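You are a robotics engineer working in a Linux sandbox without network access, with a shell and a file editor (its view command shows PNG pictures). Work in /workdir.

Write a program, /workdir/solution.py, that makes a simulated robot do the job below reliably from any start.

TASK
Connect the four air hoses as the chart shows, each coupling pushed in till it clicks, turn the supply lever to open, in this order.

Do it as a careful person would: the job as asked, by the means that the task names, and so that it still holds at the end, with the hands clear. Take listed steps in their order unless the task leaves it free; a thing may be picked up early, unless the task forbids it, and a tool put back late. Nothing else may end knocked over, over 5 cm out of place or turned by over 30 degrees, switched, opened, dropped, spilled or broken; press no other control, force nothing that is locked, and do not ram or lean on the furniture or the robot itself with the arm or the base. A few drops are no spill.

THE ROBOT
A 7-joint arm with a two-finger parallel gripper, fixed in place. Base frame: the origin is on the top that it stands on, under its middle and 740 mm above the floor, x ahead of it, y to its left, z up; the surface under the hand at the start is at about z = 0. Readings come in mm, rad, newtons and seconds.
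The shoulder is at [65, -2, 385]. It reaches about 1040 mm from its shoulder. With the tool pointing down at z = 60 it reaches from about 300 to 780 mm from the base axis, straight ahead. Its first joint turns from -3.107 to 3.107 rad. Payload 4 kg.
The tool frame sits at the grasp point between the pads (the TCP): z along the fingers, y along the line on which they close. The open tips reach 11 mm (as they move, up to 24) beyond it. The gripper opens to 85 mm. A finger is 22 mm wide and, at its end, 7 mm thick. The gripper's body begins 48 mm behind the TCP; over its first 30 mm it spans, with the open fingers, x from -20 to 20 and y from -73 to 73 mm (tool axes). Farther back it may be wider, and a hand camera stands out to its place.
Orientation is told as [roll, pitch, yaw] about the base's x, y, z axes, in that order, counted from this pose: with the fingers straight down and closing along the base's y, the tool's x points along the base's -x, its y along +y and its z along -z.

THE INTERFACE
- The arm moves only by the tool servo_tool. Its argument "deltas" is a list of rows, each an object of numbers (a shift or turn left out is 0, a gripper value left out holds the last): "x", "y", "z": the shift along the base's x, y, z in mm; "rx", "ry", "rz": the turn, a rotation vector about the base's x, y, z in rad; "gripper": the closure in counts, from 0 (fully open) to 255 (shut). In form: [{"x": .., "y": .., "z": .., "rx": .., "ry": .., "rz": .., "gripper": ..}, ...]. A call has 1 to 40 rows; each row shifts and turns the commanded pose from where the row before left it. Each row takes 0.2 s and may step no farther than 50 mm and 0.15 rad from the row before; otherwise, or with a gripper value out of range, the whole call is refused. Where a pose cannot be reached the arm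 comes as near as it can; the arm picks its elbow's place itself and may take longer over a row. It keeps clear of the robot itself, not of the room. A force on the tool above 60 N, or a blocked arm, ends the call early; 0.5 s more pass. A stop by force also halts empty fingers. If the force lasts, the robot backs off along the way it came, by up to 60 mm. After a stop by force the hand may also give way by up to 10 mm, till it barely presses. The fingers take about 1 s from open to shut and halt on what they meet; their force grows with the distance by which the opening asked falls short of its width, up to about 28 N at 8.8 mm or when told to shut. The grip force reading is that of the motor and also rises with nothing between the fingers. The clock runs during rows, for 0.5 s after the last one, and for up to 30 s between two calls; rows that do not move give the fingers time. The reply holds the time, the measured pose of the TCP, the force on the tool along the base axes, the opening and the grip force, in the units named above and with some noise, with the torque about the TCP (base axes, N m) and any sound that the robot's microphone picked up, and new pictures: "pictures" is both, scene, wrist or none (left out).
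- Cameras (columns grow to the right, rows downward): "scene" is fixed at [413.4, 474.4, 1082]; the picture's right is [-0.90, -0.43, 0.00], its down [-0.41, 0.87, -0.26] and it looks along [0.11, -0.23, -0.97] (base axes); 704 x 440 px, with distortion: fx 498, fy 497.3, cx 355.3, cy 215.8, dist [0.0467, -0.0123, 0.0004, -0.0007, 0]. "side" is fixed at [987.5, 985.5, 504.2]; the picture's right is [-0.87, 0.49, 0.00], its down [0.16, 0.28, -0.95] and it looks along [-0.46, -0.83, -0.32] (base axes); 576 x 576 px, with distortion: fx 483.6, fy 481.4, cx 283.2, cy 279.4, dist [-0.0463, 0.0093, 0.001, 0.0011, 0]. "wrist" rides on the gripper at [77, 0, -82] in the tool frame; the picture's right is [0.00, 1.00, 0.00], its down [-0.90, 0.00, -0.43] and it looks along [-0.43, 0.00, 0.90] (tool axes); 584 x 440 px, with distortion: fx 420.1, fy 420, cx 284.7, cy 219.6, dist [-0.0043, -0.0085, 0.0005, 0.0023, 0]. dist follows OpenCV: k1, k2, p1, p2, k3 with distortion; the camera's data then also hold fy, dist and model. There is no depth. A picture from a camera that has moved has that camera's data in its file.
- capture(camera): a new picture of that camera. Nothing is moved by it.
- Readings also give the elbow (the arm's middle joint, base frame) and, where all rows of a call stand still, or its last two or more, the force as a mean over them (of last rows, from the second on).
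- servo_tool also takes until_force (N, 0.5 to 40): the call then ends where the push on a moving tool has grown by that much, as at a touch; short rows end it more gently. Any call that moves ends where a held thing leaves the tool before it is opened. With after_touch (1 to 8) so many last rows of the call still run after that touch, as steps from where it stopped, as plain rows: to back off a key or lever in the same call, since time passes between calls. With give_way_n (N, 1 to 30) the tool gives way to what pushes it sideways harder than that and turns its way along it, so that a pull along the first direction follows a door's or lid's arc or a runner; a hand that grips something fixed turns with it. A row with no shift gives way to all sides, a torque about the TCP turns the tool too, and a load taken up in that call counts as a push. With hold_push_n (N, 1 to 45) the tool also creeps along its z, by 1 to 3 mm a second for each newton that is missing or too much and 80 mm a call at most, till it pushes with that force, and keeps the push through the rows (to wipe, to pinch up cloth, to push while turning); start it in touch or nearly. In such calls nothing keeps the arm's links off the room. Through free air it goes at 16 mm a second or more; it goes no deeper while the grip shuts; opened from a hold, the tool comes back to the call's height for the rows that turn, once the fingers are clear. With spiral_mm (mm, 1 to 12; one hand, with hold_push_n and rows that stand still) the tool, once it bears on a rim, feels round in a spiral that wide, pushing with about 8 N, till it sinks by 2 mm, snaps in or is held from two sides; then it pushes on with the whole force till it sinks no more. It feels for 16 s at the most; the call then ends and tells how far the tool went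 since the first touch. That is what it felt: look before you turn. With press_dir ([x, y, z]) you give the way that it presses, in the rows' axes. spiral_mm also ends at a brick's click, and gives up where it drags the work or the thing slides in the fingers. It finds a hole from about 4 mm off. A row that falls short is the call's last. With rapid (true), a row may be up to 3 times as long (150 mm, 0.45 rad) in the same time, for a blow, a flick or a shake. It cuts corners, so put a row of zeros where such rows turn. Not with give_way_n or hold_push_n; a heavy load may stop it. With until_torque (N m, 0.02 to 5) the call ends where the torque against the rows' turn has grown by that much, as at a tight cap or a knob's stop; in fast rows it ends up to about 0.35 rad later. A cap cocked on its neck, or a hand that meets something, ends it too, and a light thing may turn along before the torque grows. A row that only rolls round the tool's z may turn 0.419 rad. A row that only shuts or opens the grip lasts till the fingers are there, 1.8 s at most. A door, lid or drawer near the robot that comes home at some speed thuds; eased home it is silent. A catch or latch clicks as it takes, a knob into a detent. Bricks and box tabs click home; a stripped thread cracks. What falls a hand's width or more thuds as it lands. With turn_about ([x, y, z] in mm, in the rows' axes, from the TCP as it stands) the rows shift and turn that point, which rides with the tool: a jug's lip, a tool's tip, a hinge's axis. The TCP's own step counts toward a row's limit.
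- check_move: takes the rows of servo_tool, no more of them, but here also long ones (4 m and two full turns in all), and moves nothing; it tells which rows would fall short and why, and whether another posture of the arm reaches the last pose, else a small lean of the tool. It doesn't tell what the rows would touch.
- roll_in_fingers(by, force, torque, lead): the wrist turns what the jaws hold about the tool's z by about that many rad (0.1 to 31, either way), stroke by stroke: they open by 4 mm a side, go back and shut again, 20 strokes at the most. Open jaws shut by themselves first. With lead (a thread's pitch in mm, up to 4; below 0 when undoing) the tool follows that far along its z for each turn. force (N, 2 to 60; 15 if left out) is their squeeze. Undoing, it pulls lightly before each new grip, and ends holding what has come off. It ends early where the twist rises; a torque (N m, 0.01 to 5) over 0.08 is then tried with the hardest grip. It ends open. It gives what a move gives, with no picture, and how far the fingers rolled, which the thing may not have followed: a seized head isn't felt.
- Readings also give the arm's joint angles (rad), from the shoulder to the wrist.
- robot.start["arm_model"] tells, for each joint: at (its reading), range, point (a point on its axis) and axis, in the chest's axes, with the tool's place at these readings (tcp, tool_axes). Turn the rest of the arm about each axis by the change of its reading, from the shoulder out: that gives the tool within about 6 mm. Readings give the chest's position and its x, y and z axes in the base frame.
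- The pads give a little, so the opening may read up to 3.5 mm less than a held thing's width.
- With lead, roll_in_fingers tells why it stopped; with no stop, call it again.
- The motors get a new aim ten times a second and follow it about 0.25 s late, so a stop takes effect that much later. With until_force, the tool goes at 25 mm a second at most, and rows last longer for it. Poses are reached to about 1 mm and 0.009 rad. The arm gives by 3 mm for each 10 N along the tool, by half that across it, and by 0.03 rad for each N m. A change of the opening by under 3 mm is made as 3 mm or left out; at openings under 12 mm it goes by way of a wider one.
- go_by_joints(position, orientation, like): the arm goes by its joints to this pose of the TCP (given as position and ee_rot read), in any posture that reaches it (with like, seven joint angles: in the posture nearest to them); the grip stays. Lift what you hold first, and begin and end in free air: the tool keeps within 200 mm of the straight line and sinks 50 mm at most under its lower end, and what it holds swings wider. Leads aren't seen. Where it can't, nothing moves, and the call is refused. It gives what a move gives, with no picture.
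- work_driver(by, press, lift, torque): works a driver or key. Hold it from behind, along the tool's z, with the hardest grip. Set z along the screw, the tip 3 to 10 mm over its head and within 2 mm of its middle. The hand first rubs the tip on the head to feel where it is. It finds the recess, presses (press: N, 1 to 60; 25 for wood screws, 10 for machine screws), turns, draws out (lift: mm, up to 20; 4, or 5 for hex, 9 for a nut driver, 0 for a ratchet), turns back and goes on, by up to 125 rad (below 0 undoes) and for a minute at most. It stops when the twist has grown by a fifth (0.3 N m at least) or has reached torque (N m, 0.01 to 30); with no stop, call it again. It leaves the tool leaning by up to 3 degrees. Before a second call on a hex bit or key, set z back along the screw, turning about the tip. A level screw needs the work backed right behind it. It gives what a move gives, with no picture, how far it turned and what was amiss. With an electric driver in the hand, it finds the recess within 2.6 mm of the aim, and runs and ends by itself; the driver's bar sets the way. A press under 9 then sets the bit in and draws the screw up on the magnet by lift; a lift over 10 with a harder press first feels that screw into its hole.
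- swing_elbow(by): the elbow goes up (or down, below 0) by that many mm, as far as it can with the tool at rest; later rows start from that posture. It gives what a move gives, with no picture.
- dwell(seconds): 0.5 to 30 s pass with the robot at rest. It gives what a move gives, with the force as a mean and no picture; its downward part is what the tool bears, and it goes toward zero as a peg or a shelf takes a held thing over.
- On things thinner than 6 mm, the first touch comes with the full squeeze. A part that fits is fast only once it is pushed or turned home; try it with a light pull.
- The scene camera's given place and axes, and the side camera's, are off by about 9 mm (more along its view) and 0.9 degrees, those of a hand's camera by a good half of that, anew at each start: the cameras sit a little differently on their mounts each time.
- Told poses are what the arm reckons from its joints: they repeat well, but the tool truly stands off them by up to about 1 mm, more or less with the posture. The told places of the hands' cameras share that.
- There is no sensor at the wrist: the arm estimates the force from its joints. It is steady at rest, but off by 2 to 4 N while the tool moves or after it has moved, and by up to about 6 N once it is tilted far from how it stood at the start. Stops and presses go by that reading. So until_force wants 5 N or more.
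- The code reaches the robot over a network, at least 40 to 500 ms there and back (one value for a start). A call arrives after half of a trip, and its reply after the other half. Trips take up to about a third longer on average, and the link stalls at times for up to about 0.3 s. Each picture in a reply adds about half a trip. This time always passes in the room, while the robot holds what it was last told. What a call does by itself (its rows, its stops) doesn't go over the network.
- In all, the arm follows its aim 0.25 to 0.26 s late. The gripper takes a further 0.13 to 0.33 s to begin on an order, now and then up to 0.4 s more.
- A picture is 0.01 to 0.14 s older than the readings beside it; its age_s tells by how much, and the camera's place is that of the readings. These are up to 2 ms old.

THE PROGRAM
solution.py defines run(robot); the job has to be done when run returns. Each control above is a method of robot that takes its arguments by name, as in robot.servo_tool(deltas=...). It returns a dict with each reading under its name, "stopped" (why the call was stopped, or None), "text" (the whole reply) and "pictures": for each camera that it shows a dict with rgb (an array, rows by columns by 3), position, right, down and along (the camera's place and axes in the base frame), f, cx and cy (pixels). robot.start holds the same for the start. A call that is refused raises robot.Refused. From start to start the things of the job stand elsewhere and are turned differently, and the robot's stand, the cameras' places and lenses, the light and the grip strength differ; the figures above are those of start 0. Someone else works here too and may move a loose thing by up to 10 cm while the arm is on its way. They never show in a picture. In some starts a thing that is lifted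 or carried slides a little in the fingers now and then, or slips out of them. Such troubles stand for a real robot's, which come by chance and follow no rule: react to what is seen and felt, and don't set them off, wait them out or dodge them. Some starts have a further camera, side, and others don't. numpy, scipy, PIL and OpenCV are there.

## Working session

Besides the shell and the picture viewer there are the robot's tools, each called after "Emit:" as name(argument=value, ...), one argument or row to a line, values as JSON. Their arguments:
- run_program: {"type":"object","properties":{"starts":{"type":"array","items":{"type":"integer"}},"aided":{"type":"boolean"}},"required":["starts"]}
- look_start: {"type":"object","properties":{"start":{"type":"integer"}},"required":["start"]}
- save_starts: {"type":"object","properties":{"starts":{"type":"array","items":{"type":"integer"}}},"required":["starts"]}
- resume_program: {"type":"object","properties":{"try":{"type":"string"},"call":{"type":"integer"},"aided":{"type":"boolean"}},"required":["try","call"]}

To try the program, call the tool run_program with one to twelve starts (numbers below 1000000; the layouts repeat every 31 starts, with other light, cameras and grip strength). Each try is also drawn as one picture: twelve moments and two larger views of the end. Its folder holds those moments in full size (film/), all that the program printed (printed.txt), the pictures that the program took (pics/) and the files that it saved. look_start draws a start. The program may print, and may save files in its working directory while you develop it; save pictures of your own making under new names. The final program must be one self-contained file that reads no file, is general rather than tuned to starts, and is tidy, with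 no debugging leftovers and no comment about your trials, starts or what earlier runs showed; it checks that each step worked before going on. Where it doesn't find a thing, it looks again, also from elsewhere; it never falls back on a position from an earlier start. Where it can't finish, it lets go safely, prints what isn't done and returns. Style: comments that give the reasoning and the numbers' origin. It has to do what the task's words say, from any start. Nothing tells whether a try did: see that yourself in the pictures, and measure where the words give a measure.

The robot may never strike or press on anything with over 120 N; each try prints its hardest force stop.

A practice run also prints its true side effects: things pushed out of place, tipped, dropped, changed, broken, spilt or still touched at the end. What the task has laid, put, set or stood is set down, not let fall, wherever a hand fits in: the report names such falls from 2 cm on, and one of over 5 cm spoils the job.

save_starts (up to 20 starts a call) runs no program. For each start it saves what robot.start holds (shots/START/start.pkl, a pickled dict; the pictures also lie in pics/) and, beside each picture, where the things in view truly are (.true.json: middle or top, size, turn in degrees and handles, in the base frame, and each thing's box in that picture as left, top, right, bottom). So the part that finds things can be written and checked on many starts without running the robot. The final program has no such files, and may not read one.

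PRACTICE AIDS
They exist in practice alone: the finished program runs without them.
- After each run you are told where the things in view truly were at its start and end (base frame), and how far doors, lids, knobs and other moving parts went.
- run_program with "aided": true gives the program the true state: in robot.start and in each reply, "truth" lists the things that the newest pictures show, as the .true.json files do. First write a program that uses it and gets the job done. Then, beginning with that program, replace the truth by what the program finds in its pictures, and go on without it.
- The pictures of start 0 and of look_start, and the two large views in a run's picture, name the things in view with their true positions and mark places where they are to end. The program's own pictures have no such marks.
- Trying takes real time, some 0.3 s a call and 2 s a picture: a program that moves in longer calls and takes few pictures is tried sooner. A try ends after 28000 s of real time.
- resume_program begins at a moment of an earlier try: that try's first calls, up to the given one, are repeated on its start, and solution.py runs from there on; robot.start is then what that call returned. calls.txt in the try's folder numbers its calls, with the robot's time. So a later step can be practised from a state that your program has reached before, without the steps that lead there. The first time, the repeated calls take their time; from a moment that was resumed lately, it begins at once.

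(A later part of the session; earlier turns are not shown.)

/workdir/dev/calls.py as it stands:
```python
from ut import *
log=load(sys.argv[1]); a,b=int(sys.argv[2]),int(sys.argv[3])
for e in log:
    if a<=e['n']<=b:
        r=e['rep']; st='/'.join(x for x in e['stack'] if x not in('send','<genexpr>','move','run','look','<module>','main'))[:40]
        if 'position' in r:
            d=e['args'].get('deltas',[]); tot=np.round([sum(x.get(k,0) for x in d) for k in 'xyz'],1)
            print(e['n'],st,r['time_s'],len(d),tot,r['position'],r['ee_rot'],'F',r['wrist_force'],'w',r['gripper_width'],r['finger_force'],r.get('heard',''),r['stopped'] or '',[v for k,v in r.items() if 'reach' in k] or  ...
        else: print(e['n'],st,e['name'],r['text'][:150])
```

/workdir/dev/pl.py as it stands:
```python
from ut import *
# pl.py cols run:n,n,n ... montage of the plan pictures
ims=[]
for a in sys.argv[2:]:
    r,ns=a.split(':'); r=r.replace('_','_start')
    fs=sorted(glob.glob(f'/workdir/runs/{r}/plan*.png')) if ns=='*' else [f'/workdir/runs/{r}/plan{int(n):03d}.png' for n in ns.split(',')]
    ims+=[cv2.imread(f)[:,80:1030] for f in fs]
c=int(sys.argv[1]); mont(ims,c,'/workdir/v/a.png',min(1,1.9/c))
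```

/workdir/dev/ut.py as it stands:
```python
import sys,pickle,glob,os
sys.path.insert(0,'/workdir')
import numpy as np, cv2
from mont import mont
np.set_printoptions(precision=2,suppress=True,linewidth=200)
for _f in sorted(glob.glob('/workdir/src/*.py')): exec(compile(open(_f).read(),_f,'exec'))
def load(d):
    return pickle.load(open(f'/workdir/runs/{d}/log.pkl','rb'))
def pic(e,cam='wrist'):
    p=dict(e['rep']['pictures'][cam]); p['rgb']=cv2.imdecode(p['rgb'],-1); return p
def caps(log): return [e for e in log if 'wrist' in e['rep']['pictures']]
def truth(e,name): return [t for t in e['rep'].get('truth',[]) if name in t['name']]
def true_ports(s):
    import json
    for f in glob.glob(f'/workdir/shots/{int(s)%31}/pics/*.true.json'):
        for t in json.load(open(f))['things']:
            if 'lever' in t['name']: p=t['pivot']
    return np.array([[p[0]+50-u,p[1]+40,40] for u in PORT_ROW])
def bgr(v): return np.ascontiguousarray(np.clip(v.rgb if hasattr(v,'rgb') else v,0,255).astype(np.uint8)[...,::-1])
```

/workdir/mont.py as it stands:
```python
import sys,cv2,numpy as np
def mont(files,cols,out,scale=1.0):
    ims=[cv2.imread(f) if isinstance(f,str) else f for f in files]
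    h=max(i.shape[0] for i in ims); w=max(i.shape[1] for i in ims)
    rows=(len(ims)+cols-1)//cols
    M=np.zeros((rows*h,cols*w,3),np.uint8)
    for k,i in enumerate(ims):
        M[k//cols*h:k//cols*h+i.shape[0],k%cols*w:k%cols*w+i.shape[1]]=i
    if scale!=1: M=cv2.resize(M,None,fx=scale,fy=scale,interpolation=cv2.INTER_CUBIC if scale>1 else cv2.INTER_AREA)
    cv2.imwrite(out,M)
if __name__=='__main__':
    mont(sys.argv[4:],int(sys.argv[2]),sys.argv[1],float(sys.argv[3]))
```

Emit:
run_program(
  starts=[30,12,148,216,58,132,29,53,256,13,1,10],
)

```text
start 30: the program ran to its end; ended at 736 s after 453 calls; force stops 0; side effects: none; picture: runs/027_start30/film.png
truly, at the start (base frame, mm): blue air hose middle [461.0, 313.0, 3.0]; blue hose coupling middle [671.0, 283.0, 7.0], turned -98.0 degrees; blue hose coupling middle [252.0, 349.0, 7.0], turned -98.0 degrees; black air hose middle [657.0, 153.0, 5.0]; black hose coupling middle [869.0, 144.0, 7.0], turned -89.0 degrees; black hose coupling middle [445.0, 170.0, 7.0], turned -96.0 degrees; red air hose middle [549.0, 349.0, 4.0]; red hose coupling middle [760.0, 379.0, 7.0], turned -84.0 degrees; red hose coupling middle [341.0, 308.0, 7.0], turned -79.0 degrees; yellow air hose middle [642.0, 182.0, 3.0]; yellow hose coupling middle [849.0, 221.0, 7.0], turned -87.0 degrees; yellow hose coupling middle [438.0, 125.0, 7.0], turned -80.0 degrees; supply lever middle [521.0, 70.0, 108.0], turned to 0.0 degrees (shut 0.0, open 90.0)
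truly, at the end (base frame, mm): blue air hose middle [670.0, 229.0, 25.0]; blue hose coupling middle [730.0, 119.0, 40.0], turned 1.0 degrees; blue hose coupling middle [607.0, 119.0, 40.0], turned -180.0 degrees; black air hose middle [655.0, 211.0, 25.0]; black hose coupling middle [531.0, 119.0, 40.0], turned 180.0 degrees; black hose coupling middle [770.0, 119.0, 40.0], turned -180.0 degrees; red air hose middle [475.0, 219.0, 31.0]; red hose coupling middle [370.0, 120.0, 40.0], turned 0.0 degrees; red hose coupling middle [569.0, 119.0, 40.0], turned 179.0 degrees; yellow air hose middle [410.0, 226.0, 21.0]; yellow hose coupling middle [493.0, 119.0, 40.0], turned -180.0 degrees; yellow hose coupling middle [330.0, 120.0, 40.0], turned -1.0 degrees; supply lever middle [500.0, 91.0, 108.0], turned to 90.0 degrees (shut 0.0, open 90.0)
truly, parts that move: supply lever turns from 0 (shut) to 90 (open) degrees: 0 at the start, 0 to 90 on the way, 90 at the end
All four hoses are connected as the chart shows, and the supply is open.
real 1027 cpu 28

start 12: the program ran to its end; ended at 652 s after 384 calls; force stops 0; side effects: none; picture: runs/027_start12/film.png
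truly, at the start (base frame, mm): blue air hose middle [399.0, 207.0, 3.0]; blue hose coupling middle [611.0, 186.0, 7.0], turned -96.0 degrees; blue hose coupling middle [188.0, 231.0, 7.0], turned -96.0 degrees; black air hose middle [569.0, 103.0, 3.0]; black hose coupling middle [781.0, 98.0, 7.0], turned -91.0 degrees; black hose coupling middle [356.0, 104.0, 7.0], turned -91.0 degrees; red air hose middle [438.0, 273.0, 3.0]; red hose coupling middle [647.0, 237.0, 7.0], turned -100.0 degrees; red hose coupling middle [229.0, 312.0, 7.0], turned -100.0 degrees; yellow air hose middle [570.0, 49.0, 3.0]; yellow hose coupling middle [782.0, 50.0, 7.0], turned -89.0 degrees; yellow hose coupling middle [357.0, 43.0, 7.0], turned -89.0 degrees; supply lever middle [471.0, -30.0, 108.0], turned to 0.0 degrees (shut 0.0, open 90.0)
truly, at the end (base frame, mm): blue air hose middle [620.0, 129.0, 24.0]; blue hose coupling middle [680.0, 19.0, 40.0], turned 1.0 degrees; blue hose coupling middle [557.0, 19.0, 40.0], turned -179.0 degrees; black air hose middle [600.0, 115.0, 31.0]; black hose coupling middle [481.0, 19.0, 40.0], turned 180.0 degrees; black hose coupling middle [720.0, 19.0, 40.0], turned 0.0 degrees; red air hose middle [418.0, 122.0, 24.0]; red hose coupling middle [519.0, 19.0, 40.0], turned -179.0 degrees; red hose coupling middle [320.0, 20.0, 40.0], turned -1.0 degrees; yellow air hose middle [359.0, 126.0, 21.0]; yellow hose coupling middle [443.0, 20.0, 40.0], turned -179.0 degrees; yellow hose coupling middle [280.0, 19.0, 40.0], turned 0.0 degrees; supply lever middle [450.0, -9.0, 108.0], turned to 90.0 degrees (shut 0.0, open 90.0); piping chart middle [857.0, -147.0, 133.0], turned -176.0 degrees
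truly, parts that move: supply lever turns from 0 (shut) to 90 (open) degrees: 0 at the start, 0 to 90 on the way, 90 at the end
All four hoses are connected as the chart shows, and the supply is open.
real 875 cpu 17

start 148: the program ran to its end; ended at 650 s after 414 calls; force stops 0; side effects: none; picture: runs/027_start148/film.png
truly, at the start (base frame, mm): blue air hose middle [370.0, 291.0, 3.0]; blue hose coupling middle [581.0, 274.0, 7.0], turned -95.0 degrees; blue hose coupling middle [158.0, 312.0, 7.0], turned -95.0 degrees; black air hose middle [541.0, 190.0, 5.0]; black hose coupling middle [750.0, 225.0, 7.0], turned -82.0 degrees; black hose coupling middle [335.0, 138.0, 7.0], turned -76.0 degrees; red air hose middle [496.0, 337.0, 3.0]; red hose coupling middle [708.0, 357.0, 7.0], turned -85.0 degrees; red hose coupling middle [284.0, 321.0, 7.0], turned -85.0 degrees; yellow air hose middle [394.0, 179.0, 3.0]; yellow hose coupling middle [602.0, 141.0, 7.0], turned -99.0 degrees; yellow hose coupling middle [185.0, 181.0, 7.0], turned -80.0 degrees; supply lever middle [471.0, 70.0, 108.0], turned to 0.0 degrees (shut 0.0, open 90.0)
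truly, at the end (base frame, mm): blue air hose middle [630.0, 222.0, 34.0]; blue hose coupling middle [557.0, 119.0, 40.0], turned 0.0 degrees; blue hose coupling middle [680.0, 119.0, 40.0], turned 180.0 degrees; black air hose middle [604.0, 211.0, 22.0]; black hose coupling middle [481.0, 119.0, 40.0], turned 180.0 degrees; black hose coupling middle [720.0, 119.0, 40.0], turned -179.0 degrees; red air hose middle [419.0, 222.0, 26.0]; red hose coupling middle [519.0, 119.0, 40.0], turned 179.0 degrees; red hose coupling middle [320.0, 119.0, 40.0], turned 0.0 degrees; yellow air hose middle [363.0, 224.0, 24.0]; yellow hose coupling middle [443.0, 119.0, 40.0], turned 0.0 degrees; yellow hose coupling middle [280.0, 119.0, 40.0], turned -180.0 degrees; supply lever middle [450.0, 91.0, 108.0], turned to 90.0 degrees (shut 0.0, open 90.0)
truly, parts that move: supply lever turns from 0 (shut) to 90 (open) degrees: 0 at the start, 0 to 90 on the way, 90 at the end
All four hoses are connected as the chart shows, and the supply is open.
real 902 cpu 20

start 216: the program ran to its end; ended at 676 s after 446 calls; force stops 0; side effects: none; picture: runs/027_start216/film.png
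truly, at the start (base frame, mm): blue air hose middle [461.0, 313.0, 3.0]; blue hose coupling middle [671.0, 283.0, 7.0], turned -98.0 degrees; blue hose coupling middle [252.0, 349.0, 7.0], turned -98.0 degrees; black air hose middle [657.0, 153.0, 5.0]; black hose coupling middle [869.0, 144.0, 7.0], turned -89.0 degrees; black hose coupling middle [445.0, 170.0, 7.0], turned -96.0 degrees; red air hose middle [549.0, 349.0, 4.0]; red hose coupling middle [760.0, 379.0, 7.0], turned -84.0 degrees; red hose coupling middle [341.0, 308.0, 7.0], turned -79.0 degrees; yellow air hose middle [642.0, 182.0, 3.0]; yellow hose coupling middle [849.0, 221.0, 7.0], turned -87.0 degrees; yellow hose coupling middle [438.0, 125.0, 7.0], turned -80.0 degrees; supply lever middle [521.0, 70.0, 108.0], turned to 0.0 degrees (shut 0.0, open 90.0)
truly, at the end (base frame, mm): blue air hose middle [703.0, 203.0, 25.0]; blue hose coupling middle [607.0, 119.0, 40.0], turned 0.0 degrees; blue hose coupling middle [730.0, 119.0, 40.0], turned -178.0 degrees; black air hose middle [651.0, 217.0, 31.0]; black hose coupling middle [770.0, 119.0, 40.0], turned 180.0 degrees; black hose coupling middle [531.0, 119.0, 40.0], turned -180.0 degrees; red air hose middle [482.0, 217.0, 28.0]; red hose coupling middle [370.0, 119.0, 40.0], turned 1.0 degrees; red hose coupling middle [569.0, 119.0, 40.0], turned -180.0 degrees; yellow air hose middle [410.0, 226.0, 21.0]; yellow hose coupling middle [493.0, 119.0, 40.0], turned -180.0 degrees; yellow hose coupling middle [330.0, 119.0, 40.0], turned 0.0 degrees; supply lever middle [500.0, 91.0, 108.0], turned to 90.0 degrees (shut 0.0, open 90.0)
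truly, parts that move: supply lever turns from 0 (shut) to 90 (open) degrees: 0 at the start, 0 to 90 on the way, 90 at the end
All four hoses are connected as the chart shows, and the supply is open.
real 1042 cpu 29

start 58: the program ran to its end; ended at 651 s after 445 calls; force stops 0; side effects: none; picture: runs/027_start58/film.png
truly, at the start (base frame, mm): blue air hose middle [420.0, 332.0, 3.0]; blue hose coupling middle [633.0, 330.0, 7.0], turned -91.0 degrees; blue hose coupling middle [208.0, 338.0, 7.0], turned -91.0 degrees; black air hose middle [411.0, 183.0, 3.0]; black hose coupling middle [621.0, 166.0, 7.0], turned -94.0 degrees; black hose coupling middle [204.0, 158.0, 7.0], turned -71.0 degrees; red air hose middle [582.0, 370.0, 3.0]; red hose coupling middle [794.0, 381.0, 7.0], turned -88.0 degrees; red hose coupling middle [370.0, 364.0, 7.0], turned -88.0 degrees; yellow air hose middle [600.0, 213.0, 5.0]; yellow hose coupling middle [807.0, 261.0, 7.0], turned -77.0 degrees; yellow hose coupling middle [393.0, 168.0, 7.0], turned -86.0 degrees; supply lever middle [471.0, 120.0, 108.0], turned to 0.0 degrees (shut 0.0, open 90.0)
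truly, at the end (base frame, mm): blue air hose middle [648.0, 246.0, 36.0]; blue hose coupling middle [557.0, 169.0, 40.0], turned 0.0 degrees; blue hose coupling middle [680.0, 169.0, 40.0], turned 180.0 degrees; black air hose middle [599.0, 264.0, 20.0]; black hose coupling middle [720.0, 169.0, 40.0], turned -179.0 degrees; black hose coupling middle [481.0, 169.0, 40.0], turned 0.0 degrees; red air hose middle [418.0, 272.0, 24.0]; red hose coupling middle [519.0, 169.0, 40.0], turned 180.0 degrees; red hose coupling middle [320.0, 169.0, 40.0], turned 0.0 degrees; yellow air hose middle [364.0, 276.0, 24.0]; yellow hose coupling middle [280.0, 170.0, 40.0], turned 0.0 degrees; yellow hose coupling middle [443.0, 169.0, 40.0], turned 180.0 degrees; supply lever middle [450.0, 141.0, 108.0], turned to 90.0 degrees (shut 0.0, open 90.0)
truly, parts that move: supply lever turns from 0 (shut) to 90 (open) degrees: 0 at the start, 0 to 90 on the way, 90 at the end
All four hoses are connected as the chart shows, and the supply is open.
real 956 cpu 28

start 132: the program ran to its end; ended at 558 s after 373 calls; force stops 0; side effects: none; picture: runs/027_start132/film.png
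truly, at the start (base frame, mm): blue air hose middle [414.0, 300.0, 3.0]; blue hose coupling middle [624.0, 267.0, 7.0], turned -99.0 degrees; blue hose coupling middle [205.0, 338.0, 7.0], turned -101.0 degrees; black air hose middle [487.0, 220.0, 3.0]; black hose coupling middle [699.0, 234.0, 7.0], turned -86.0 degrees; black hose coupling middle [276.0, 202.0, 7.0], turned -86.0 degrees; red air hose middle [518.0, 379.0, 3.0]; red hose coupling middle [730.0, 401.0, 7.0], turned -84.0 degrees; red hose coupling middle [307.0, 360.0, 7.0], turned -84.0 degrees; yellow air hose middle [569.0, 304.0, 3.0]; yellow hose coupling middle [780.0, 285.0, 7.0], turned -94.0 degrees; yellow hose coupling middle [357.0, 324.0, 7.0], turned -98.0 degrees; supply lever middle [471.0, 120.0, 108.0], turned to 0.0 degrees (shut 0.0, open 90.0)
truly, at the end (base frame, mm): blue air hose middle [630.0, 274.0, 25.0]; blue hose coupling middle [557.0, 169.0, 40.0], turned -180.0 degrees; blue hose coupling middle [680.0, 169.0, 40.0], turned 0.0 degrees; black air hose middle [599.0, 264.0, 20.0]; black hose coupling middle [720.0, 169.0, 40.0], turned -180.0 degrees; black hose coupling middle [481.0, 169.0, 40.0], turned 0.0 degrees; red air hose middle [418.0, 271.0, 22.0]; red hose coupling middle [519.0, 169.0, 40.0], turned -179.0 degrees; red hose coupling middle [320.0, 169.0, 40.0], turned 0.0 degrees; yellow air hose middle [373.0, 203.0, 16.0]; yellow hose coupling middle [280.0, 169.0, 40.0], turned -180.0 degrees; yellow hose coupling middle [443.0, 169.0, 40.0], turned 0.0 degrees; supply lever middle [450.0, 141.0, 108.0], turned to 90.0 degrees (shut 0.0, open 90.0)
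truly, parts that move: supply lever turns from 0 (shut) to 90 (open) degrees: 0 at the start, 0 to 90 on the way, 90 at the end
All four hoses are connected as the chart shows, and the supply is open.
real 822 cpu 17

start 29: the program ran to its end; ended at 801 s after 495 calls; force stops 0; side effects: none; picture: runs/027_start29/film.png
truly, at the start (base frame, mm): blue air hose middle [380.0, 272.0, 3.0]; blue hose coupling middle [590.0, 249.0, 7.0], turned -92.0 degrees; blue hose coupling middle [171.0, 309.0, 7.0], turned -97.0 degrees; black air hose middle [361.0, 89.0, 4.0]; black hose coupling middle [569.0, 122.0, 7.0], turned -78.0 degrees; black hose coupling middle [150.0, 60.0, 7.0], turned -80.0 degrees; red air hose middle [417.0, 271.0, 6.0]; red hose coupling middle [627.0, 260.0, 7.0], turned -103.0 degrees; red hose coupling middle [214.0, 225.0, 7.0], turned 117.0 degrees; yellow air hose middle [466.0, 105.0, 3.0]; yellow hose coupling middle [678.0, 106.0, 7.0], turned -84.0 degrees; yellow hose coupling middle [254.0, 102.0, 7.0], turned -89.0 degrees; supply lever middle [421.0, 20.0, 108.0], turned to 0.0 degrees (shut 0.0, open 90.0)
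truly, at the end (base frame, mm): blue air hose middle [585.0, 170.0, 36.0]; blue hose coupling middle [507.0, 70.0, 40.0], turned 0.0 degrees; blue hose coupling middle [630.0, 70.0, 40.0], turned 180.0 degrees; black air hose middle [549.0, 165.0, 21.0]; black hose coupling middle [431.0, 70.0, 40.0], turned -5.0 degrees; black hose coupling middle [670.0, 70.0, 40.0], turned 1.0 degrees; red air hose middle [377.0, 169.0, 29.0]; red hose coupling middle [270.0, 70.0, 40.0], turned -1.0 degrees; red hose coupling middle [469.0, 70.0, 40.0], turned 180.0 degrees; yellow air hose middle [309.0, 175.0, 20.0]; yellow hose coupling middle [393.0, 70.0, 40.0], turned -178.0 degrees; yellow hose coupling middle [230.0, 70.0, 40.0], turned 0.0 degrees; supply lever middle [400.0, 41.0, 108.0], turned to 90.0 degrees (shut 0.0, open 90.0)
truly, parts that move: supply lever turns from 0 (shut) to 90 (open) degrees: 0 at the start, 0 to 90 on the way, 90 at the end
All four hoses are connected as the chart shows, and the supply is open.
real 1116 cpu 25

start 53: the program ran to its end; ended at 892 s after 507 calls; force stops 0; side effects: none; picture: runs/027_start53/film.png
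truly, at the start (base frame, mm): blue air hose middle [543.0, 43.0, 5.0]; blue hose coupling middle [750.0, 93.0, 7.0], turned -81.0 degrees; blue hose coupling middle [335.0, 5.0, 7.0], turned -85.0 degrees; black air hose middle [494.0, 53.0, 3.0]; black hose coupling middle [701.0, 13.0, 7.0], turned -99.0 degrees; black hose coupling middle [284.0, 62.0, 7.0], turned -84.0 degrees; red air hose middle [344.0, 203.0, 3.0]; red hose coupling middle [549.0, 262.0, 7.0], turned -75.0 degrees; red hose coupling middle [139.0, 149.0, 7.0], turned -75.0 degrees; yellow air hose middle [359.0, 90.0, 3.0]; yellow hose coupling middle [571.0, 100.0, 7.0], turned -91.0 degrees; yellow hose coupling middle [148.0, 68.0, 7.0], turned -86.0 degrees; supply lever middle [421.0, -80.0, 108.0], turned to 0.0 degrees (shut 0.0, open 90.0)
truly, at the end (base frame, mm): blue air hose middle [599.0, 2.0, 27.0]; blue hose coupling middle [507.0, -30.0, 40.0], turned 180.0 degrees; blue hose coupling middle [630.0, -30.0, 40.0], turned 179.0 degrees; black air hose middle [550.0, 65.0, 20.0]; black hose coupling middle [670.0, -30.0, 40.0], turned -179.0 degrees; black hose coupling middle [431.0, -30.0, 40.0], turned 0.0 degrees; red air hose middle [368.0, 72.0, 25.0]; red hose coupling middle [469.0, -30.0, 40.0], turned -179.0 degrees; red hose coupling middle [270.0, -30.0, 40.0], turned 0.0 degrees; yellow air hose middle [311.0, 76.0, 20.0]; yellow hose coupling middle [393.0, -30.0, 40.0], turned 180.0 degrees; yellow hose coupling middle [230.0, -30.0, 40.0], turned 0.0 degrees; supply lever middle [400.0, -59.0, 108.0], turned to 90.0 degrees (shut 0.0, open 90.0); piping chart middle [813.0, -187.0, 133.0], turned -172.0 degrees
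truly, parts that move: supply lever turns from 0 (shut) to 90 (open) degrees: 0 at the start, 0 to 90 on the way, 90 at the end
All four hoses are connected as the chart shows, and the supply is open.
real 1208 cpu 30

start 256: the program ran to its end; ended at 1494 s after 888 calls; force stops 0; side effects: none; picture: runs/027_start256/film.png
truly, at the start (base frame, mm): blue air hose middle [414.0, 300.0, 3.0]; blue hose coupling middle [624.0, 267.0, 7.0], turned -99.0 degrees; blue hose coupling middle [205.0, 338.0, 7.0], turned -101.0 degrees; black air hose middle [487.0, 220.0, 3.0]; black hose coupling middle [699.0, 234.0, 7.0], turned -86.0 degrees; black hose coupling middle [275.0, 202.0, 7.0], turned -86.0 degrees; red air hose middle [518.0, 379.0, 3.0]; red hose coupling middle [730.0, 402.0, 7.0], turned -84.0 degrees; red hose coupling middle [307.0, 361.0, 7.0], turned -84.0 degrees; yellow air hose middle [569.0, 304.0, 3.0]; yellow hose coupling middle [780.0, 285.0, 7.0], turned -94.0 degrees; yellow hose coupling middle [357.0, 324.0, 7.0], turned -98.0 degrees; supply lever middle [471.0, 120.0, 108.0], turned to 0.0 degrees (shut 0.0, open 90.0)
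truly, at the end (base frame, mm): blue air hose middle [516.0, 254.0, 29.0]; blue hose coupling middle [557.0, 170.0, 40.0], turned -178.0 degrees; blue hose coupling middle [549.0, 282.0, 9.0], turned -1.0 degrees; black air hose middle [597.0, 265.0, 19.0]; black hose coupling middle [720.0, 170.0, 40.0], turned -177.0 degrees; black hose coupling middle [481.0, 170.0, 40.0], turned 3.0 degrees; red air hose middle [458.0, 244.0, 36.0]; red hose coupling middle [321.0, 170.0, 40.0], turned -2.0 degrees; red hose coupling middle [519.0, 170.0, 40.0], turned -176.0 degrees; yellow air hose middle [369.0, 270.0, 22.0]; yellow hose coupling middle [280.0, 170.0, 40.0], turned -179.0 degrees; yellow hose coupling middle [443.0, 170.0, 40.0], turned 1.0 degrees; supply lever middle [471.0, 120.0, 108.0], turned to 0.0 degrees (shut 0.0, open 90.0)
truly, parts that move: supply lever turns from 0 (shut) to 90 (open) degrees: 0 at the start, 0 to 0 on the way, 0 at the end
Stopped: the hoses could not all be connected. Not done: port UP, the supply lever.
real 2449 cpu 66

start 13: the program ran to its end; ended at 544 s after 373 calls; force stops 0; side effects: none; picture: runs/027_start13/film.png
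truly, at the start (base frame, mm): blue air hose middle [490.0, 280.0, 5.0]; blue hose coupling middle [701.0, 294.0, 7.0], turned -89.0 degrees; blue hose coupling middle [285.0, 232.0, 7.0], turned -68.0 degrees; black air hose middle [402.0, 165.0, 3.0]; black hose coupling middle [612.0, 197.0, 7.0], turned -81.0 degrees; black hose coupling middle [192.0, 130.0, 7.0], turned -81.0 degrees; red air hose middle [363.0, 373.0, 3.0]; red hose coupling middle [575.0, 382.0, 7.0], turned -88.0 degrees; red hose coupling middle [150.0, 367.0, 7.0], turned -88.0 degrees; yellow air hose middle [333.0, 280.0, 3.0]; yellow hose coupling middle [543.0, 246.0, 7.0], turned -98.0 degrees; yellow hose coupling middle [123.0, 309.0, 7.0], turned -96.0 degrees; supply lever middle [371.0, 70.0, 108.0], turned to 0.0 degrees (shut 0.0, open 90.0)
truly, at the end (base frame, mm): blue air hose middle [535.0, 225.0, 26.0]; blue hose coupling middle [457.0, 119.0, 40.0], turned -180.0 degrees; blue hose coupling middle [580.0, 119.0, 40.0], turned 0.0 degrees; black air hose middle [499.0, 214.0, 20.0]; black hose coupling middle [620.0, 119.0, 40.0], turned -179.0 degrees; black hose coupling middle [381.0, 120.0, 40.0], turned 1.0 degrees; red air hose middle [345.0, 208.0, 27.0]; red hose coupling middle [419.0, 119.0, 40.0], turned -180.0 degrees; red hose coupling middle [220.0, 119.0, 40.0], turned 0.0 degrees; yellow air hose middle [279.0, 186.0, 20.0]; yellow hose coupling middle [180.0, 120.0, 40.0], turned 179.0 degrees; yellow hose coupling middle [343.0, 119.0, 40.0], turned -1.0 degrees; supply lever middle [350.0, 91.0, 108.0], turned to 90.0 degrees (shut 0.0, open 90.0); piping chart middle [765.0, -35.0, 133.0], turned -171.0 degrees
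truly, parts that move: supply lever turns from 0 (shut) to 90 (open) degrees: 0 at the start, 0 to 90 on the way, 90 at the end
All four hoses are connected as the chart shows, and the supply is open.
real 783 cpu 17

start 1: the program ran to its end; ended at 902 s after 577 calls; force stops 0; side effects: none; picture: runs/027_start1/film.png
truly, at the start (base frame, mm): blue air hose middle [647.0, 168.0, 3.0]; blue hose coupling middle [858.0, 195.0, 7.0], turned -87.0 degrees; blue hose coupling middle [436.0, 143.0, 7.0], turned -87.0 degrees; black air hose middle [582.0, 160.0, 5.0]; black hose coupling middle [792.0, 133.0, 7.0], turned -101.0 degrees; black hose coupling middle [370.0, 166.0, 7.0], turned -89.0 degrees; red air hose middle [515.0, 350.0, 3.0]; red hose coupling middle [726.0, 372.0, 7.0], turned -85.0 degrees; red hose coupling middle [303.0, 332.0, 7.0], turned -85.0 degrees; yellow air hose middle [491.0, 277.0, 3.0]; yellow hose coupling middle [703.0, 267.0, 7.0], turned -92.0 degrees; yellow hose coupling middle [278.0, 284.0, 7.0], turned -92.0 degrees; supply lever middle [521.0, 70.0, 108.0], turned to 0.0 degrees (shut 0.0, open 90.0)
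truly, at the end (base frame, mm): blue air hose middle [665.0, 230.0, 28.0]; blue hose coupling middle [607.0, 119.0, 40.0], turned -179.0 degrees; blue hose coupling middle [730.0, 120.0, 40.0], turned -179.0 degrees; black air hose middle [650.0, 215.0, 27.0]; black hose coupling middle [770.0, 119.0, 40.0], turned 0.0 degrees; black hose coupling middle [531.0, 119.0, 40.0], turned 0.0 degrees; red air hose middle [494.0, 206.0, 27.0]; red hose coupling middle [370.0, 119.0, 40.0], turned 0.0 degrees; red hose coupling middle [569.0, 119.0, 40.0], turned -179.0 degrees; yellow air hose middle [427.0, 174.0, 18.0]; yellow hose coupling middle [330.0, 120.0, 40.0], turned -179.0 degrees; yellow hose coupling middle [493.0, 119.0, 40.0], turned -2.0 degrees; supply lever middle [500.0, 91.0, 108.0], turned to 90.0 degrees (shut 0.0, open 90.0)
truly, parts that move: supply lever turns from 0 (shut) to 90 (open) degrees: 0 at the start, 0 to 90 on the way, 90 at the end
All four hoses are connected as the chart shows, and the supply is open.
real 1302 cpu 41

start 10: the program ran to its end; ended at 588 s after 392 calls; force stops 0; side effects: none; picture: runs/027_start10/film.png
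truly, at the start (base frame, mm): blue air hose middle [522.0, 230.0, 3.0]; blue hose coupling middle [726.0, 288.0, 7.0], turned -74.0 degrees; blue hose coupling middle [317.0, 172.0, 7.0], turned -69.0 degrees; black air hose middle [739.0, 151.0, 3.0]; black hose coupling middle [941.0, 86.0, 7.0], turned -107.0 degrees; black hose coupling middle [537.0, 217.0, 7.0], turned -106.0 degrees; red air hose middle [554.0, 357.0, 3.0]; red hose coupling middle [765.0, 376.0, 7.0], turned -85.0 degrees; red hose coupling middle [342.0, 341.0, 7.0], turned -85.0 degrees; yellow air hose middle [595.0, 163.0, 4.0]; yellow hose coupling middle [808.0, 166.0, 7.0], turned -89.0 degrees; yellow hose coupling middle [384.0, 182.0, 8.0], turned 73.0 degrees; supply lever middle [571.0, 70.0, 108.0], turned to 0.0 degrees (shut 0.0, open 90.0)
truly, at the end (base frame, mm): blue air hose middle [749.0, 201.0, 29.0]; blue hose coupling middle [657.0, 119.0, 40.0], turned 179.0 degrees; blue hose coupling middle [780.0, 119.0, 40.0], turned -179.0 degrees; black air hose middle [701.0, 213.0, 18.0]; black hose coupling middle [820.0, 119.0, 40.0], turned -179.0 degrees; black hose coupling middle [581.0, 119.0, 40.0], turned 0.0 degrees; red air hose middle [518.0, 221.0, 22.0]; red hose coupling middle [619.0, 119.0, 40.0], turned -179.0 degrees; red hose coupling middle [420.0, 119.0, 40.0], turned -1.0 degrees; yellow air hose middle [489.0, 188.0, 22.0]; yellow hose coupling middle [380.0, 119.0, 40.0], turned 179.0 degrees; yellow hose coupling middle [543.0, 119.0, 40.0], turned 180.0 degrees; supply lever middle [550.0, 91.0, 108.0], turned to 90.0 degrees (shut 0.0, open 90.0)
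truly, parts that move: supply lever turns from 0 (shut) to 90 (open) degrees: 0 at the start, 0 to 90 on the way, 90 at the end
All four hoses are connected as the chart shows, and the supply is open.
real 880 cpu 22
```

```bash
cd /workdir/dev; python sm.py 025; for s in 30 12 148 216 58 132 256; do echo == $s; python calls.py 025_start$s 1 8 j | grep -E "unfold|straighten" | awk '{$2="";print}' | cut -c1-190; done
```

```text
== 30
== 12
== 148
== 216
== 58
== 132
== 256Traceback (most recent call last):
  File "/workdir/dev/calls.py", line 2, in <module>
    log=load(sys.argv[1]); a,b=int(sys.argv[2]),int(sys.argv[3])
  File "/workdir/dev/ut.py", line 8, in load
    return pickle.load(open(f'/workdir/runs/{d}/log.pkl','rb'))
                       ~~~~^^^^^^^^^^^^^^^^^^^^^^^^^^^^^^^^^^^
FileNotFoundError: [Errno 2] No such file or directory: '/workdir/runs/025_start30/log.pkl'
Traceback (most recent call last):
  File "/workdir/dev/calls.py", line 2, in <module>
    log=load(sys.argv[1]); a,b=int(sys.argv[2]),int(sys.argv[3])
  File "/workdir/dev/ut.py", line 8, in load
    return pickle.load(open(f'/workdir/runs/{d}/log.pkl','rb'))
                       ~~~~^^^^^^^^^^^^^^^^^^^^^^^^^^^^^^^^^^^
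FileNotFoundError: [Errno 2] No such file or directory: '/workdir/runs/025_start12/log.pkl'
Traceback (most recent call last):
  File "/workdir/dev/calls.py", line 2, in <module>
    log=load(sys.argv[1]); a,b=int(sys.argv[2]),int(sys.argv[3])
  File "/workdir/dev/ut.py", line 8, in load
    return pickle.load(open(f'/workdir/runs/{d}/log.pkl','rb'))
                       ~~~~^^^^^^^^^^^^^^^^^^^^^^^^^^^^^^^^^^^
FileNotFoundError: [Errno 2] No such file or directory: '/workdir/runs/025_start148/log.pkl'
Traceback (most recent call last):
  File "/workdir/dev/calls.py", line 2, in <module>
    log=load(sys.argv[1]); a,b=int(sys.argv[2]),int(sys.argv[3])
  File "/workdir/dev/ut.py", line 8, in load
    return pickle.load(open(f'/workdir/runs/{d}/log.pkl','rb'))
                       ~~~~^^^^^^^^^^^^^^^^^^^^^^^^^^^^^^^^^^^
FileNotFoundError: [Errno 2] No such file or directory: '/workdir/runs/025_start216/log.pkl'
Traceback (most recent call last):
  File "/workdir/dev/calls.py", line 2, in <module>
    log=load(sys.argv[1]); a,b=int(sys.argv[2]),int(sys.argv[3])
  File "/workdir/dev/ut.py", line 8, in load
    return pickle.load(open(f'/workdir/runs/{d}/log.pkl','rb'))
                       ~~~~^^^^^^^^^^^^^^^^^^^^^^^^^^^^^^^^^^^
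FileNotFoundError: [Errno 2] No such file or directory: '/workdir/runs/025_start58/log.pkl'
Traceback (most recent call last):
  File "/workdir/dev/calls.py", line 2, in <module>
    log=load(sys.argv[1]); a,b=int(sys.argv[2]),int(sys.argv[3])
  File "/workdir/dev/ut.py", line 8, in load
    return pickle.load(open(f'/workdir/runs/{d}/log.pkl','rb'))
                       ~~~~^^^^^^^^^^^^^^^^^^^^^^^^^^^^^^^^^^^
FileNotFoundError: [Errno 2] No such file or directory: '/workdir/runs/025_start132/log.pkl'
Traceback (most recent call last):
  File "/workdir/dev/calls.py", line 2, in <module>
    log=load(sys.argv[1]); a,b=int(sys.argv[2]),int(sys.argv[3])
  File "/workdir/dev/ut.py", line 8, in load
    return pickle.load(open(f'/workdir/runs/{d}/log.pkl','rb'))
                       ~~~~^^^^^^^^^^^^^^^^^^^^^^^^^^^^^^^^^^^
FileNotFoundError: [Errno 2] No such file or directory: '/workdir/runs/025_start256/log.pkl'
```

```bash
cd /workdir/dev && python sm.py 027; for s in 30 12 132; do echo == $s; python calls.py 027_start$s 1 6 j | grep -E "unfold|straighten" | awk '{$2="";print}' | cut -c1-190; done; ls ../runs/027_start256/plan* | sed 's/.*plan//;s/.png//' | tr '\n' ' '
```

```text
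1 | 41:Y~ 64:K~ !conf 73:K~ !conf 81:K~ !conf 91:Y~ 114:K~ !conf 123:R~ 147:R~ 176:B~ 203:K~ 227:R3 269:R6 300:K0 !carry <the held thing left t@309> 318:K0 350:K4 381:B1 413:B~ 434:B~ 453:B2 483:Y7 !carry <the held thing left t@491> 499:Y7 527:Y5
10 | 38:B~ 62:Y~ 86:K4 118:K~ 140:K0 176:B2 !miss 212:B1 249:Y7 275:Y5 312:R6 344:R3
12 | <reach@2> 43:B~ 66:K~ 90:Y7 123:Y5 154:R6 188:R3 223:B1 261:B2 !miss 299:K4 334:K0
13 | 43:B~ 66:Y~ 88:K0 126:K4 157:R6 188:R3 223:Y7 250:Y5 284:B2 319:B1
29 | 47:R~ 75:B~ 97:K~ !conf 110:K~ 140:Y~ 162:Y5 !miss !miss 209:Y~ 232:Y7 263:K4 !miss !miss !miss 308:K0 348:B2 376:B1 415:R6 442:R3
30 | 55:R~ 80:B~ 103:K~ 129:Y~ 152:Y7 184:Y5 216:K4 253:K0 290:R6 319:R3 356:B2 386:B~ 403:B1
53 | 45:Y~ 75:B~ 103:B~ 132:K4 175:K~ 203:K0 242:B2 278:B1 !miss !miss !miss !miss 338:Y7 369:Y5 400:R3 435:R~ 460:R6
58 | 48:B~ 73:Y~ 99:K~ 127:Y7 159:Y5 !miss 200:R6 231:R3 267:K0 !carry <the held thing left t@277> 289:K0 324:K4 356:B2 !miss 391:B1
132 | 48:Y~ 72:B~ 93:K0 127:K4 156:Y7 186:Y5 222:B2 256:B1 294:R6 323:R3
148 | 48:B~ 72:K~ 94:Y~ 119:Y7 154:Y5 186:K4 219:K0 256:B2 291:B1 331:R6 363:R3
216 | 42:R~ 67:B~ 92:K~ 118:Y~ 141:Y7 174:Y5 206:B2 242:R6 !miss 274:R3 310:B1 !miss 348:K4 380:K~ 399:K0
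256 | 38:Y~ 63:B~ 84:K0 118:K4 149:Y7 176:Y5 211:B2 247:B1 !miss !miss !miss !miss !miss !miss !miss !miss !carry 315:B~ !take <the force on the tool@322> 330:B~ 350:B~ 368:B~ 385:B~ 404:R~ 427:R6 459:B~ !take <the force on the tool@466> 473:B~ 494:R3 !miss !miss !miss 550:B~ 567:B~ 586:B~ 610:B~ 627:B~ !conf 636:B~ !take <the force on the tool@643> 650:B~ !conf 660:B~ !take <the force on the tool@667> 674:B~ !conf 683:B~ !take 697:B~ !take <the force on the tool@704> 711:B~ !take 725:B~ !take 740:B~ !take 754:B~ !conf 764:B~ !conf 773:B~ !take 787:B~ !conf 796:B~ !conf 805:B~ !conf 814:B~ !conf 824:B~ !conf 833:B~ !take 847:B~ !take 861:B~ !take 875:B~ !conf 884:B~ !conf
== 30
1  3.8 16 [-88.2 301.3 0. ] [366.0, 264.9, 429.6] [-0.005, 0.004, 0.705] F [0.4, 1.5, -2.1] w 85.1 0.1 [-1.606, -0.796, -1.34, 1.491, -0.787, 1.789, -2.295]
2  6.3 9 [-138.6 131.3 0. ] [228.3, 395.8, 429.5] [-0.002, 0.002, 1.129] F [-1.0, 0.9, -1.2] w 85.1 0.0 [-1.211, -0.798, -1.414, 1.412, -0.808, 1.794, -2.377]
3  7.6 0 [0 0 0] [228.2, 395.9, 429.7] [0.0, 0.002, 1.127] F [-0.5, 2.8, 0.0] w 85.1 0.2 ['row 1'] [-1.206, -0.73, -1.513, 1.412, -0.738, 1.73, -2.442]
4  9.9 8 [0. 0. 0.] [228.0, 396.3, 429.2] [0.004, -0.002, 2.234] F [-0.6, 2.7, -0.7] w 85.1 0.0 [-1.208, -0.712, -1.543, 1.412, -0.721, 1.712, -1.354]
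5  10.9 0 [0 0 0] [228.2, 396.2, 429.4] [0.002, -0.002, 2.23] F [-0.6, 2.7, -0.7] w 85.1 0.1 ['row 1'] [-1.208, -0.712, -1.541, 1.412, -0.719, 1.712, -1.358]
6  13.2 8 [0. 0. 0.] [228.1, 396.1, 429.8] [0.002, 0.0, -2.946] F [1.0, 1.9, -0.9] w 85.1 0.0 [-1.204, -0.719, -1.527, 1.412, -0.726, 1.719, -0.244]
== 12
1  3.9 16 [-125.9 285.9 0. ] [295.2, 300.8, 428.7] [0.002, -0.002, 0.759] F [0.9, -1.9, -1.3] w 85.2 0.1 [3.035, -0.614, 1.489, 1.621, 0.613, 1.574, 2.34]
2  4.9 5 [-84.7 64.4 0. ] [284.1, 309.9, 429.1] [0.002, 0.0, 0.791] F [-0.7, 0.2, -0.9] w 85.2 0.1 ['row 1 (row 1: joint 1 at its end (1 is at the shoulder); short by 7.0 mm and 0.017 rad)']
3  11.7 0 [0 0 0] [284.1, 309.9, 429.0] [0.002, -0.004, -1.571] F [-0.1, 0.8, 0.4] w 85.2 0.0 [0.796, 0.185, -0.182, 1.581, 0.037, 1.379, 0.59]
4  12.6 1 [0. 0. 0.] [284.2, 309.9, 429.4] [0.002, -0.002, -1.571] F [-0.1, 0.8, 0.4] w 85.2 0.1 [0.796, 0.185, -0.182, 1.581, 0.037, 1.381, 0.59]
5  15.0 0 [0 0 0] [500.4, 236.4, 380.1] [0.0, -0.328, -1.569] F [-2.1, 0.8, -1.1] w 85.2 0.1 [0.819, 0.627, 0.33, 1.134, 0.091, 1.578, 1.033]
6  15.9 1 [0. 0. 0.] [500.2, 236.3, 380.5] [0.002, -0.328, -1.569] F [-2.2, 1.1, -1.7] w 85.2 0.1 [0.819, 0.625, 0.328, 1.136, 0.093, 1.576, 1.033]
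== 132
1  3.9 16 [-94. 317.2 0. ] [276.5, 254.3, 468.2] [0.002, 0.002, 0.913] F [-0.1, -0.4, -2.3] w 85.3 0.0 [-1.285, -0.71, -1.147, 1.583, -0.661, 1.834, -2.178]
2  5.5 5 [-88.8 71.1 0. ] [187.2, 325.5, 467.6] [-0.005, 0.004, 1.211] F [0.1, -0.9, -0.1] w 85.3 0.1 [-1.004, -0.744, -1.166, 1.543, -0.7, 1.861, -2.208]
3  6.6 0 [0 0 0] [187.6, 325.1, 467.7] [-0.002, 0.002, 1.211] F [0.1, -1.0, 0.0] w 85.3 0.0 ['row 1'] [-1.005, -0.742, -1.166, 1.545, -0.702, 1.861, -2.206]
4  8.8 8 [0. 0. 0.] [188.1, 325.2, 468.0] [0.003, 0.002, 2.339] F [-1.9, 0.0, 0.5] w 85.3 0.2 [-1.009, -0.74, -1.166, 1.543, -0.702, 1.862, -1.077]
5  9.7 0 [0 0 0] [188.1, 325.2, 467.9] [0.002, 0.002, 2.335] F [-1.9, -0.1, 0.5] w 85.3 0.0 ['row 1'] [-1.009, -0.742, -1.166, 1.543, -0.702, 1.862, -1.08]
6  11.9 8 [0. 0. 0.] [187.9, 325.6, 467.7] [0.002, -0.002, -2.826] F [-0.4, -0.7, -0.1] w 85.3 0.0 [-1.009, -0.74, -1.168, 1.543, -0.702, 1.862, 0.042]
038 063 084 118 149 176 211 247 315 330 350 368 385 404 427 459 473 494 550 567 586 610 627 636 650 660 674 683 697 711 725 740 754 764 773 787 796 805 814 824 833 847 861 875 884 
```

```bash
cd /workdir/dev && python - <<'EOF'
from ut import *
for s in (30,132,58,148,216):
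    print('==',s)
    log=load(f'027_start{s}'); prev=None
    for e in log:
        r=e['rep']
        if 'position' not in r: continue
        if e['name']=='go_by_joints' and e['n']<70: print(e['n'],e['stack'][1],round(r['time_s']-prev['time_s'],1),prev['position'],prev['joint angles'],'->',r['position'],r['joint angles'])
        prev=r
    print('flipped calls',[e['n'] for e in log if 'position' in e['rep'] and abs(e['rep']['joint angles'][2])>1.1][-1:], 'min elbow y',min(e['rep']['elbow'][1] for e in log if 'position' in e['rep']))
EOF
python pl.py 3 027_256:211,247,315,330,350,368,385,404,427,459,473,494,550,610,884; grep -E "miss|grip|take|confirm" ../runs/027_start256/notes.txt | awk '$1>240 && $1<700' | cut -c1-100
```

```text
== 30
51 look_at 7.5 [391.1, 295.5, 413.3] [-2.007, -0.314, -2.363, 1.557, -0.414, 1.299, 1.278] -> [390.5, 295.1, 412.8] [0.49, 0.25, -0.166, 1.569, -0.117, 1.211, 0.958]
flipped calls [50] min elbow y -73.0
== 132
11 find_station 10.0 [188.4, 325.7, 467.7] [-0.997, -0.726, -1.18, 1.545, -0.689, 1.843, 1.279] -> [500.3, 235.6, 381.0] [0.82, 0.625, 0.332, 1.136, 0.094, 1.576, 1.031]
42 look_at 2.0 [639.5, 333.4, 412.6] [0.361, 0.962, -0.476, 0.367, 0.232, 1.747, 0.997] -> [640.0, 333.4, 412.9] [0.431, 0.939, -0.051, 0.367, -0.134, 1.752, 1.08]
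66 look_at 2.9 [342.1, 343.6, 412.8] [0.147, 0.346, -0.876, 1.569, 0.157, 1.187, 0.553] -> [341.7, 343.7, 413.1] [0.675, 0.236, -0.143, 1.587, -0.108, 1.185, 0.794]
flipped calls [10] min elbow y -38.9
== 58
11 find_station 12.8 [211.6, 367.0, 468.2] [-1.136, -0.74, -1.316, 1.408, -0.747, 1.861, 1.215] -> [500.1, 236.4, 380.6] [0.817, 0.628, 0.323, 1.129, 0.098, 1.585, 1.025]
42 look_at 2.0 [639.6, 333.1, 413.0] [0.361, 0.962, -0.475, 0.365, 0.23, 1.749, 1.009] -> [639.0, 333.9, 413.4] [0.435, 0.932, -0.028, 0.379, -0.154, 1.745, 1.087]
65 look_at 2.4 [339.2, 344.0, 412.7] [0.197, 0.316, -0.803, 1.583, 0.126, 1.171, 0.576] -> [338.9, 343.5, 412.8] [0.674, 0.23, -0.152, 1.593, -0.103, 1.18, 0.785]
flipped calls [10] min elbow y -39.1
== 148
11 find_station 14.8 [219.2, 380.9, 419.0] [-1.148, -0.738, -1.457, 1.497, -0.74, 1.702, 1.182] -> [500.1, 235.8, 380.3] [0.819, 0.625, 0.328, 1.136, 0.093, 1.576, 1.028]
42 look_at 2.2 [657.4, 294.3, 413.2] [0.297, 0.977, -0.522, 0.333, 0.272, 1.782, 1.059] -> [657.2, 293.9, 413.2] [0.367, 0.93, -0.038, 0.382, -0.148, 1.752, 1.145]
65 look_at 2.8 [342.1, 296.6, 412.1] [-0.045, 0.267, -0.944, 1.667, 0.101, 1.164, 0.672] -> [341.8, 297.5, 412.8] [0.541, 0.169, -0.19, 1.672, -0.119, 1.183, 0.881]
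flipped calls [10] min elbow y -71.2
== 216
3 unfold 11.3 [187.2, 325.7, 441.5] [-1.002, -0.773, -1.18, 1.616, -0.723, 1.808, -2.384] -> [188.1, 325.2, 441.6] [1.159, 0.096, -0.038, 1.642, 0.005, 1.403, 0.374]
5 find_station 2.6 [188.0, 325.5, 441.5] [1.159, 0.098, -0.038, 1.642, 0.005, 1.403, 0.374] -> [500.0, 235.6, 381.0] [0.815, 0.628, 0.326, 1.129, 0.093, 1.583, 1.035]
40 look_at 1.6 [347.6, 459.4, 400.1] [0.62, 0.449, -0.464, 1.389, 0.061, 1.107, 0.529] -> [348.4, 459.4, 399.7] [0.857, 0.41, -0.084, 1.398, -0.147, 1.112, 0.691]
59 look_at 2.4 [388.3, 293.9, 412.8] [0.023, 0.333, -0.817, 1.566, 0.115, 1.203, 0.735] -> [388.9, 295.5, 412.2] [0.501, 0.25, -0.155, 1.571, -0.122, 1.215, 0.962]
flipped calls [2] min elbow y -71.9
251 414.4 confirm [ 0.3 -0.8  0. ] -0.83 0.0 148.54
256 422.1 grip 11.6 [-0.1  0.7 -0.3 -0.  -0.  -0. ] [ 1.3 -1.4  0.4]
266 440.9 miss 12.64 []
271 446.0 miss 12.84 []
276 451.1 miss 12.74 []
281 456.2 miss 12.84 []
286 461.2 miss 12.54 []
291 466.3 miss 12.44 []
296 471.4 miss 12.34 []
301 476.4 miss 12.64 []
318 505.7 confirm [ 0.1 -0.5  0. ] -3.0 0.0 28.45
322 512.2 take failed [ 3.6  2.6 15.1 -0.   0.  -0. ] [ 2.8 -0.1  3.1] stopped in row 2: the force o
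333 529.3 confirm [-2.3  5.5  0. ] -6.0 0.0 50.92
338 537.4 grip 3.6 [-0.2  0.1 -0.1 -0.   0.  -0. ] [ 2.5 -0.5  0.7]
352 571.1 confirm [ 2. -0.  0.] 0.0 0.0 113.13
357 578.9 grip 4.0 [ 0.2  0.1 -0.3 -0.  -0.  -0. ] [ 1.5 -1.8  0.9]
370 605.7 confirm [1.8 0.  0. ] -9.0 0.0 98.17
375 614.5 grip 3.6 [ 1.3 -0.4 -0.4  0.   0.   0. ] [ 5.2 -1.7  2.4]
389 644.7 confirm [3.5 2.  0. ] 24.0 0.0 78.85
394 652.6 grip 3.6 [-0.1  0.4  0.1 -0.  -0.  -0. ] [ 0.5 -0.5  1.1]
407 680.1 confirm [ 0.7 -1.3  0. ] 0.0 0.0 99.15
412 688.2 grip 4.4 [ 0.9 -0.5 -0.1 -0.   0.  -0. ] [ 0.6 -3.4  1.2]
430 748.5 confirm [ 0.5 -0.6  0. ] -0.38 0.0 313.04
435 757.8 grip 11.6 [ 0.6 -0.1  0.2 -0.   0.  -0. ] [ 1.5 -1.7  1.1]
461 798.4 confirm [-4.8  4.4  0. ] -3.0 0.0 146.31
466 805.4 take failed [ 1.1  1.3  5.4 -0.  -0.  -0. ] [ 2.1 -1.7  3.9] stopped in row 2: the force o
476 821.3 confirm [1.6 3.1 0. ] 0.0 0.0 79.83
482 831.2 grip 3.6 [-0.1  0.1  0.1 -0.   0.   0. ] [ 2.  -1.4  0.3]
498 861.4 confirm [ 2.6 -0.3  0. ] -0.95 0.0 76.24
503 869.2 grip 11.2 [ 0.1  0.2  0.2 -0.   0.   0. ] [1.3 0.  0.9]
516 892.5 miss 13.84 []
521 897.6 miss 12.64 []
526 902.7 miss 13.74 []
552 939.5 confirm [ 1.8 -2.4  0. ] -9.0 0.0 86.03
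557 947.6 grip 4.0 [ 0.1 -0.  -0.2  0.   0.   0. ] [ 2.2 -2.5  2.5]
569 973.4 confirm [-3.3  7.   0. ] 15.0 0.0 138.28
574 981.0 grip 4.0 [-0.1  0.   0.1  0.   0.   0. ] [ 0.8 -1.8  3.3]
589 1014.1 confirm [1.6 3.1 0. ] 12.0 0.0 29.04
595 1024.1 grip 3.6 [ 0.2 -0.4  0.4 -0.   0.   0. ] [ 0.7 -1.7  2.4]
612 1055.1 confirm [ 1.4 -0.6  0. ] 0.0 0.0 99.0
617 1063.1 grip 4.0 [-0.2  0.3 -0.3 -0.   0.  -0. ] [ 3.4 -1.2 -1.2]
630 1090.3 confirm [-4.4  2.5  0. ] -3.0 0.14 21.47
630 1090.3 unconfirmed
639 1104.1 confirm [-5.9  3.8  0. ] 12.0 0.02 52.51
643 1110.7 take failed [ 1.5  0.4  6.7 -0.  -0.  -0. ] [ 1.3 -2.1  4.6] stopped in row 2: the force 
654 1126.7 unconfirmed
663 1141.7 confirm [-9.9  7.7  0. ] 6.0 0.02 63.59
667 1148.5 take failed [ 0.3  0.4  8.1  0.   0.  -0. ] [-0.6 -0.4  4.4] stopped in row 2: the force 
677 1163.8 unconfirmed
686 1178.7 confirm [-5.9  3.8  0. ] 12.0 0.02 52.51
690 1186.0 take failed [ 1.4 -1.4  3.2 -0.  -0.  -0. ] [ 0.7 -3.9  7.9] None
```

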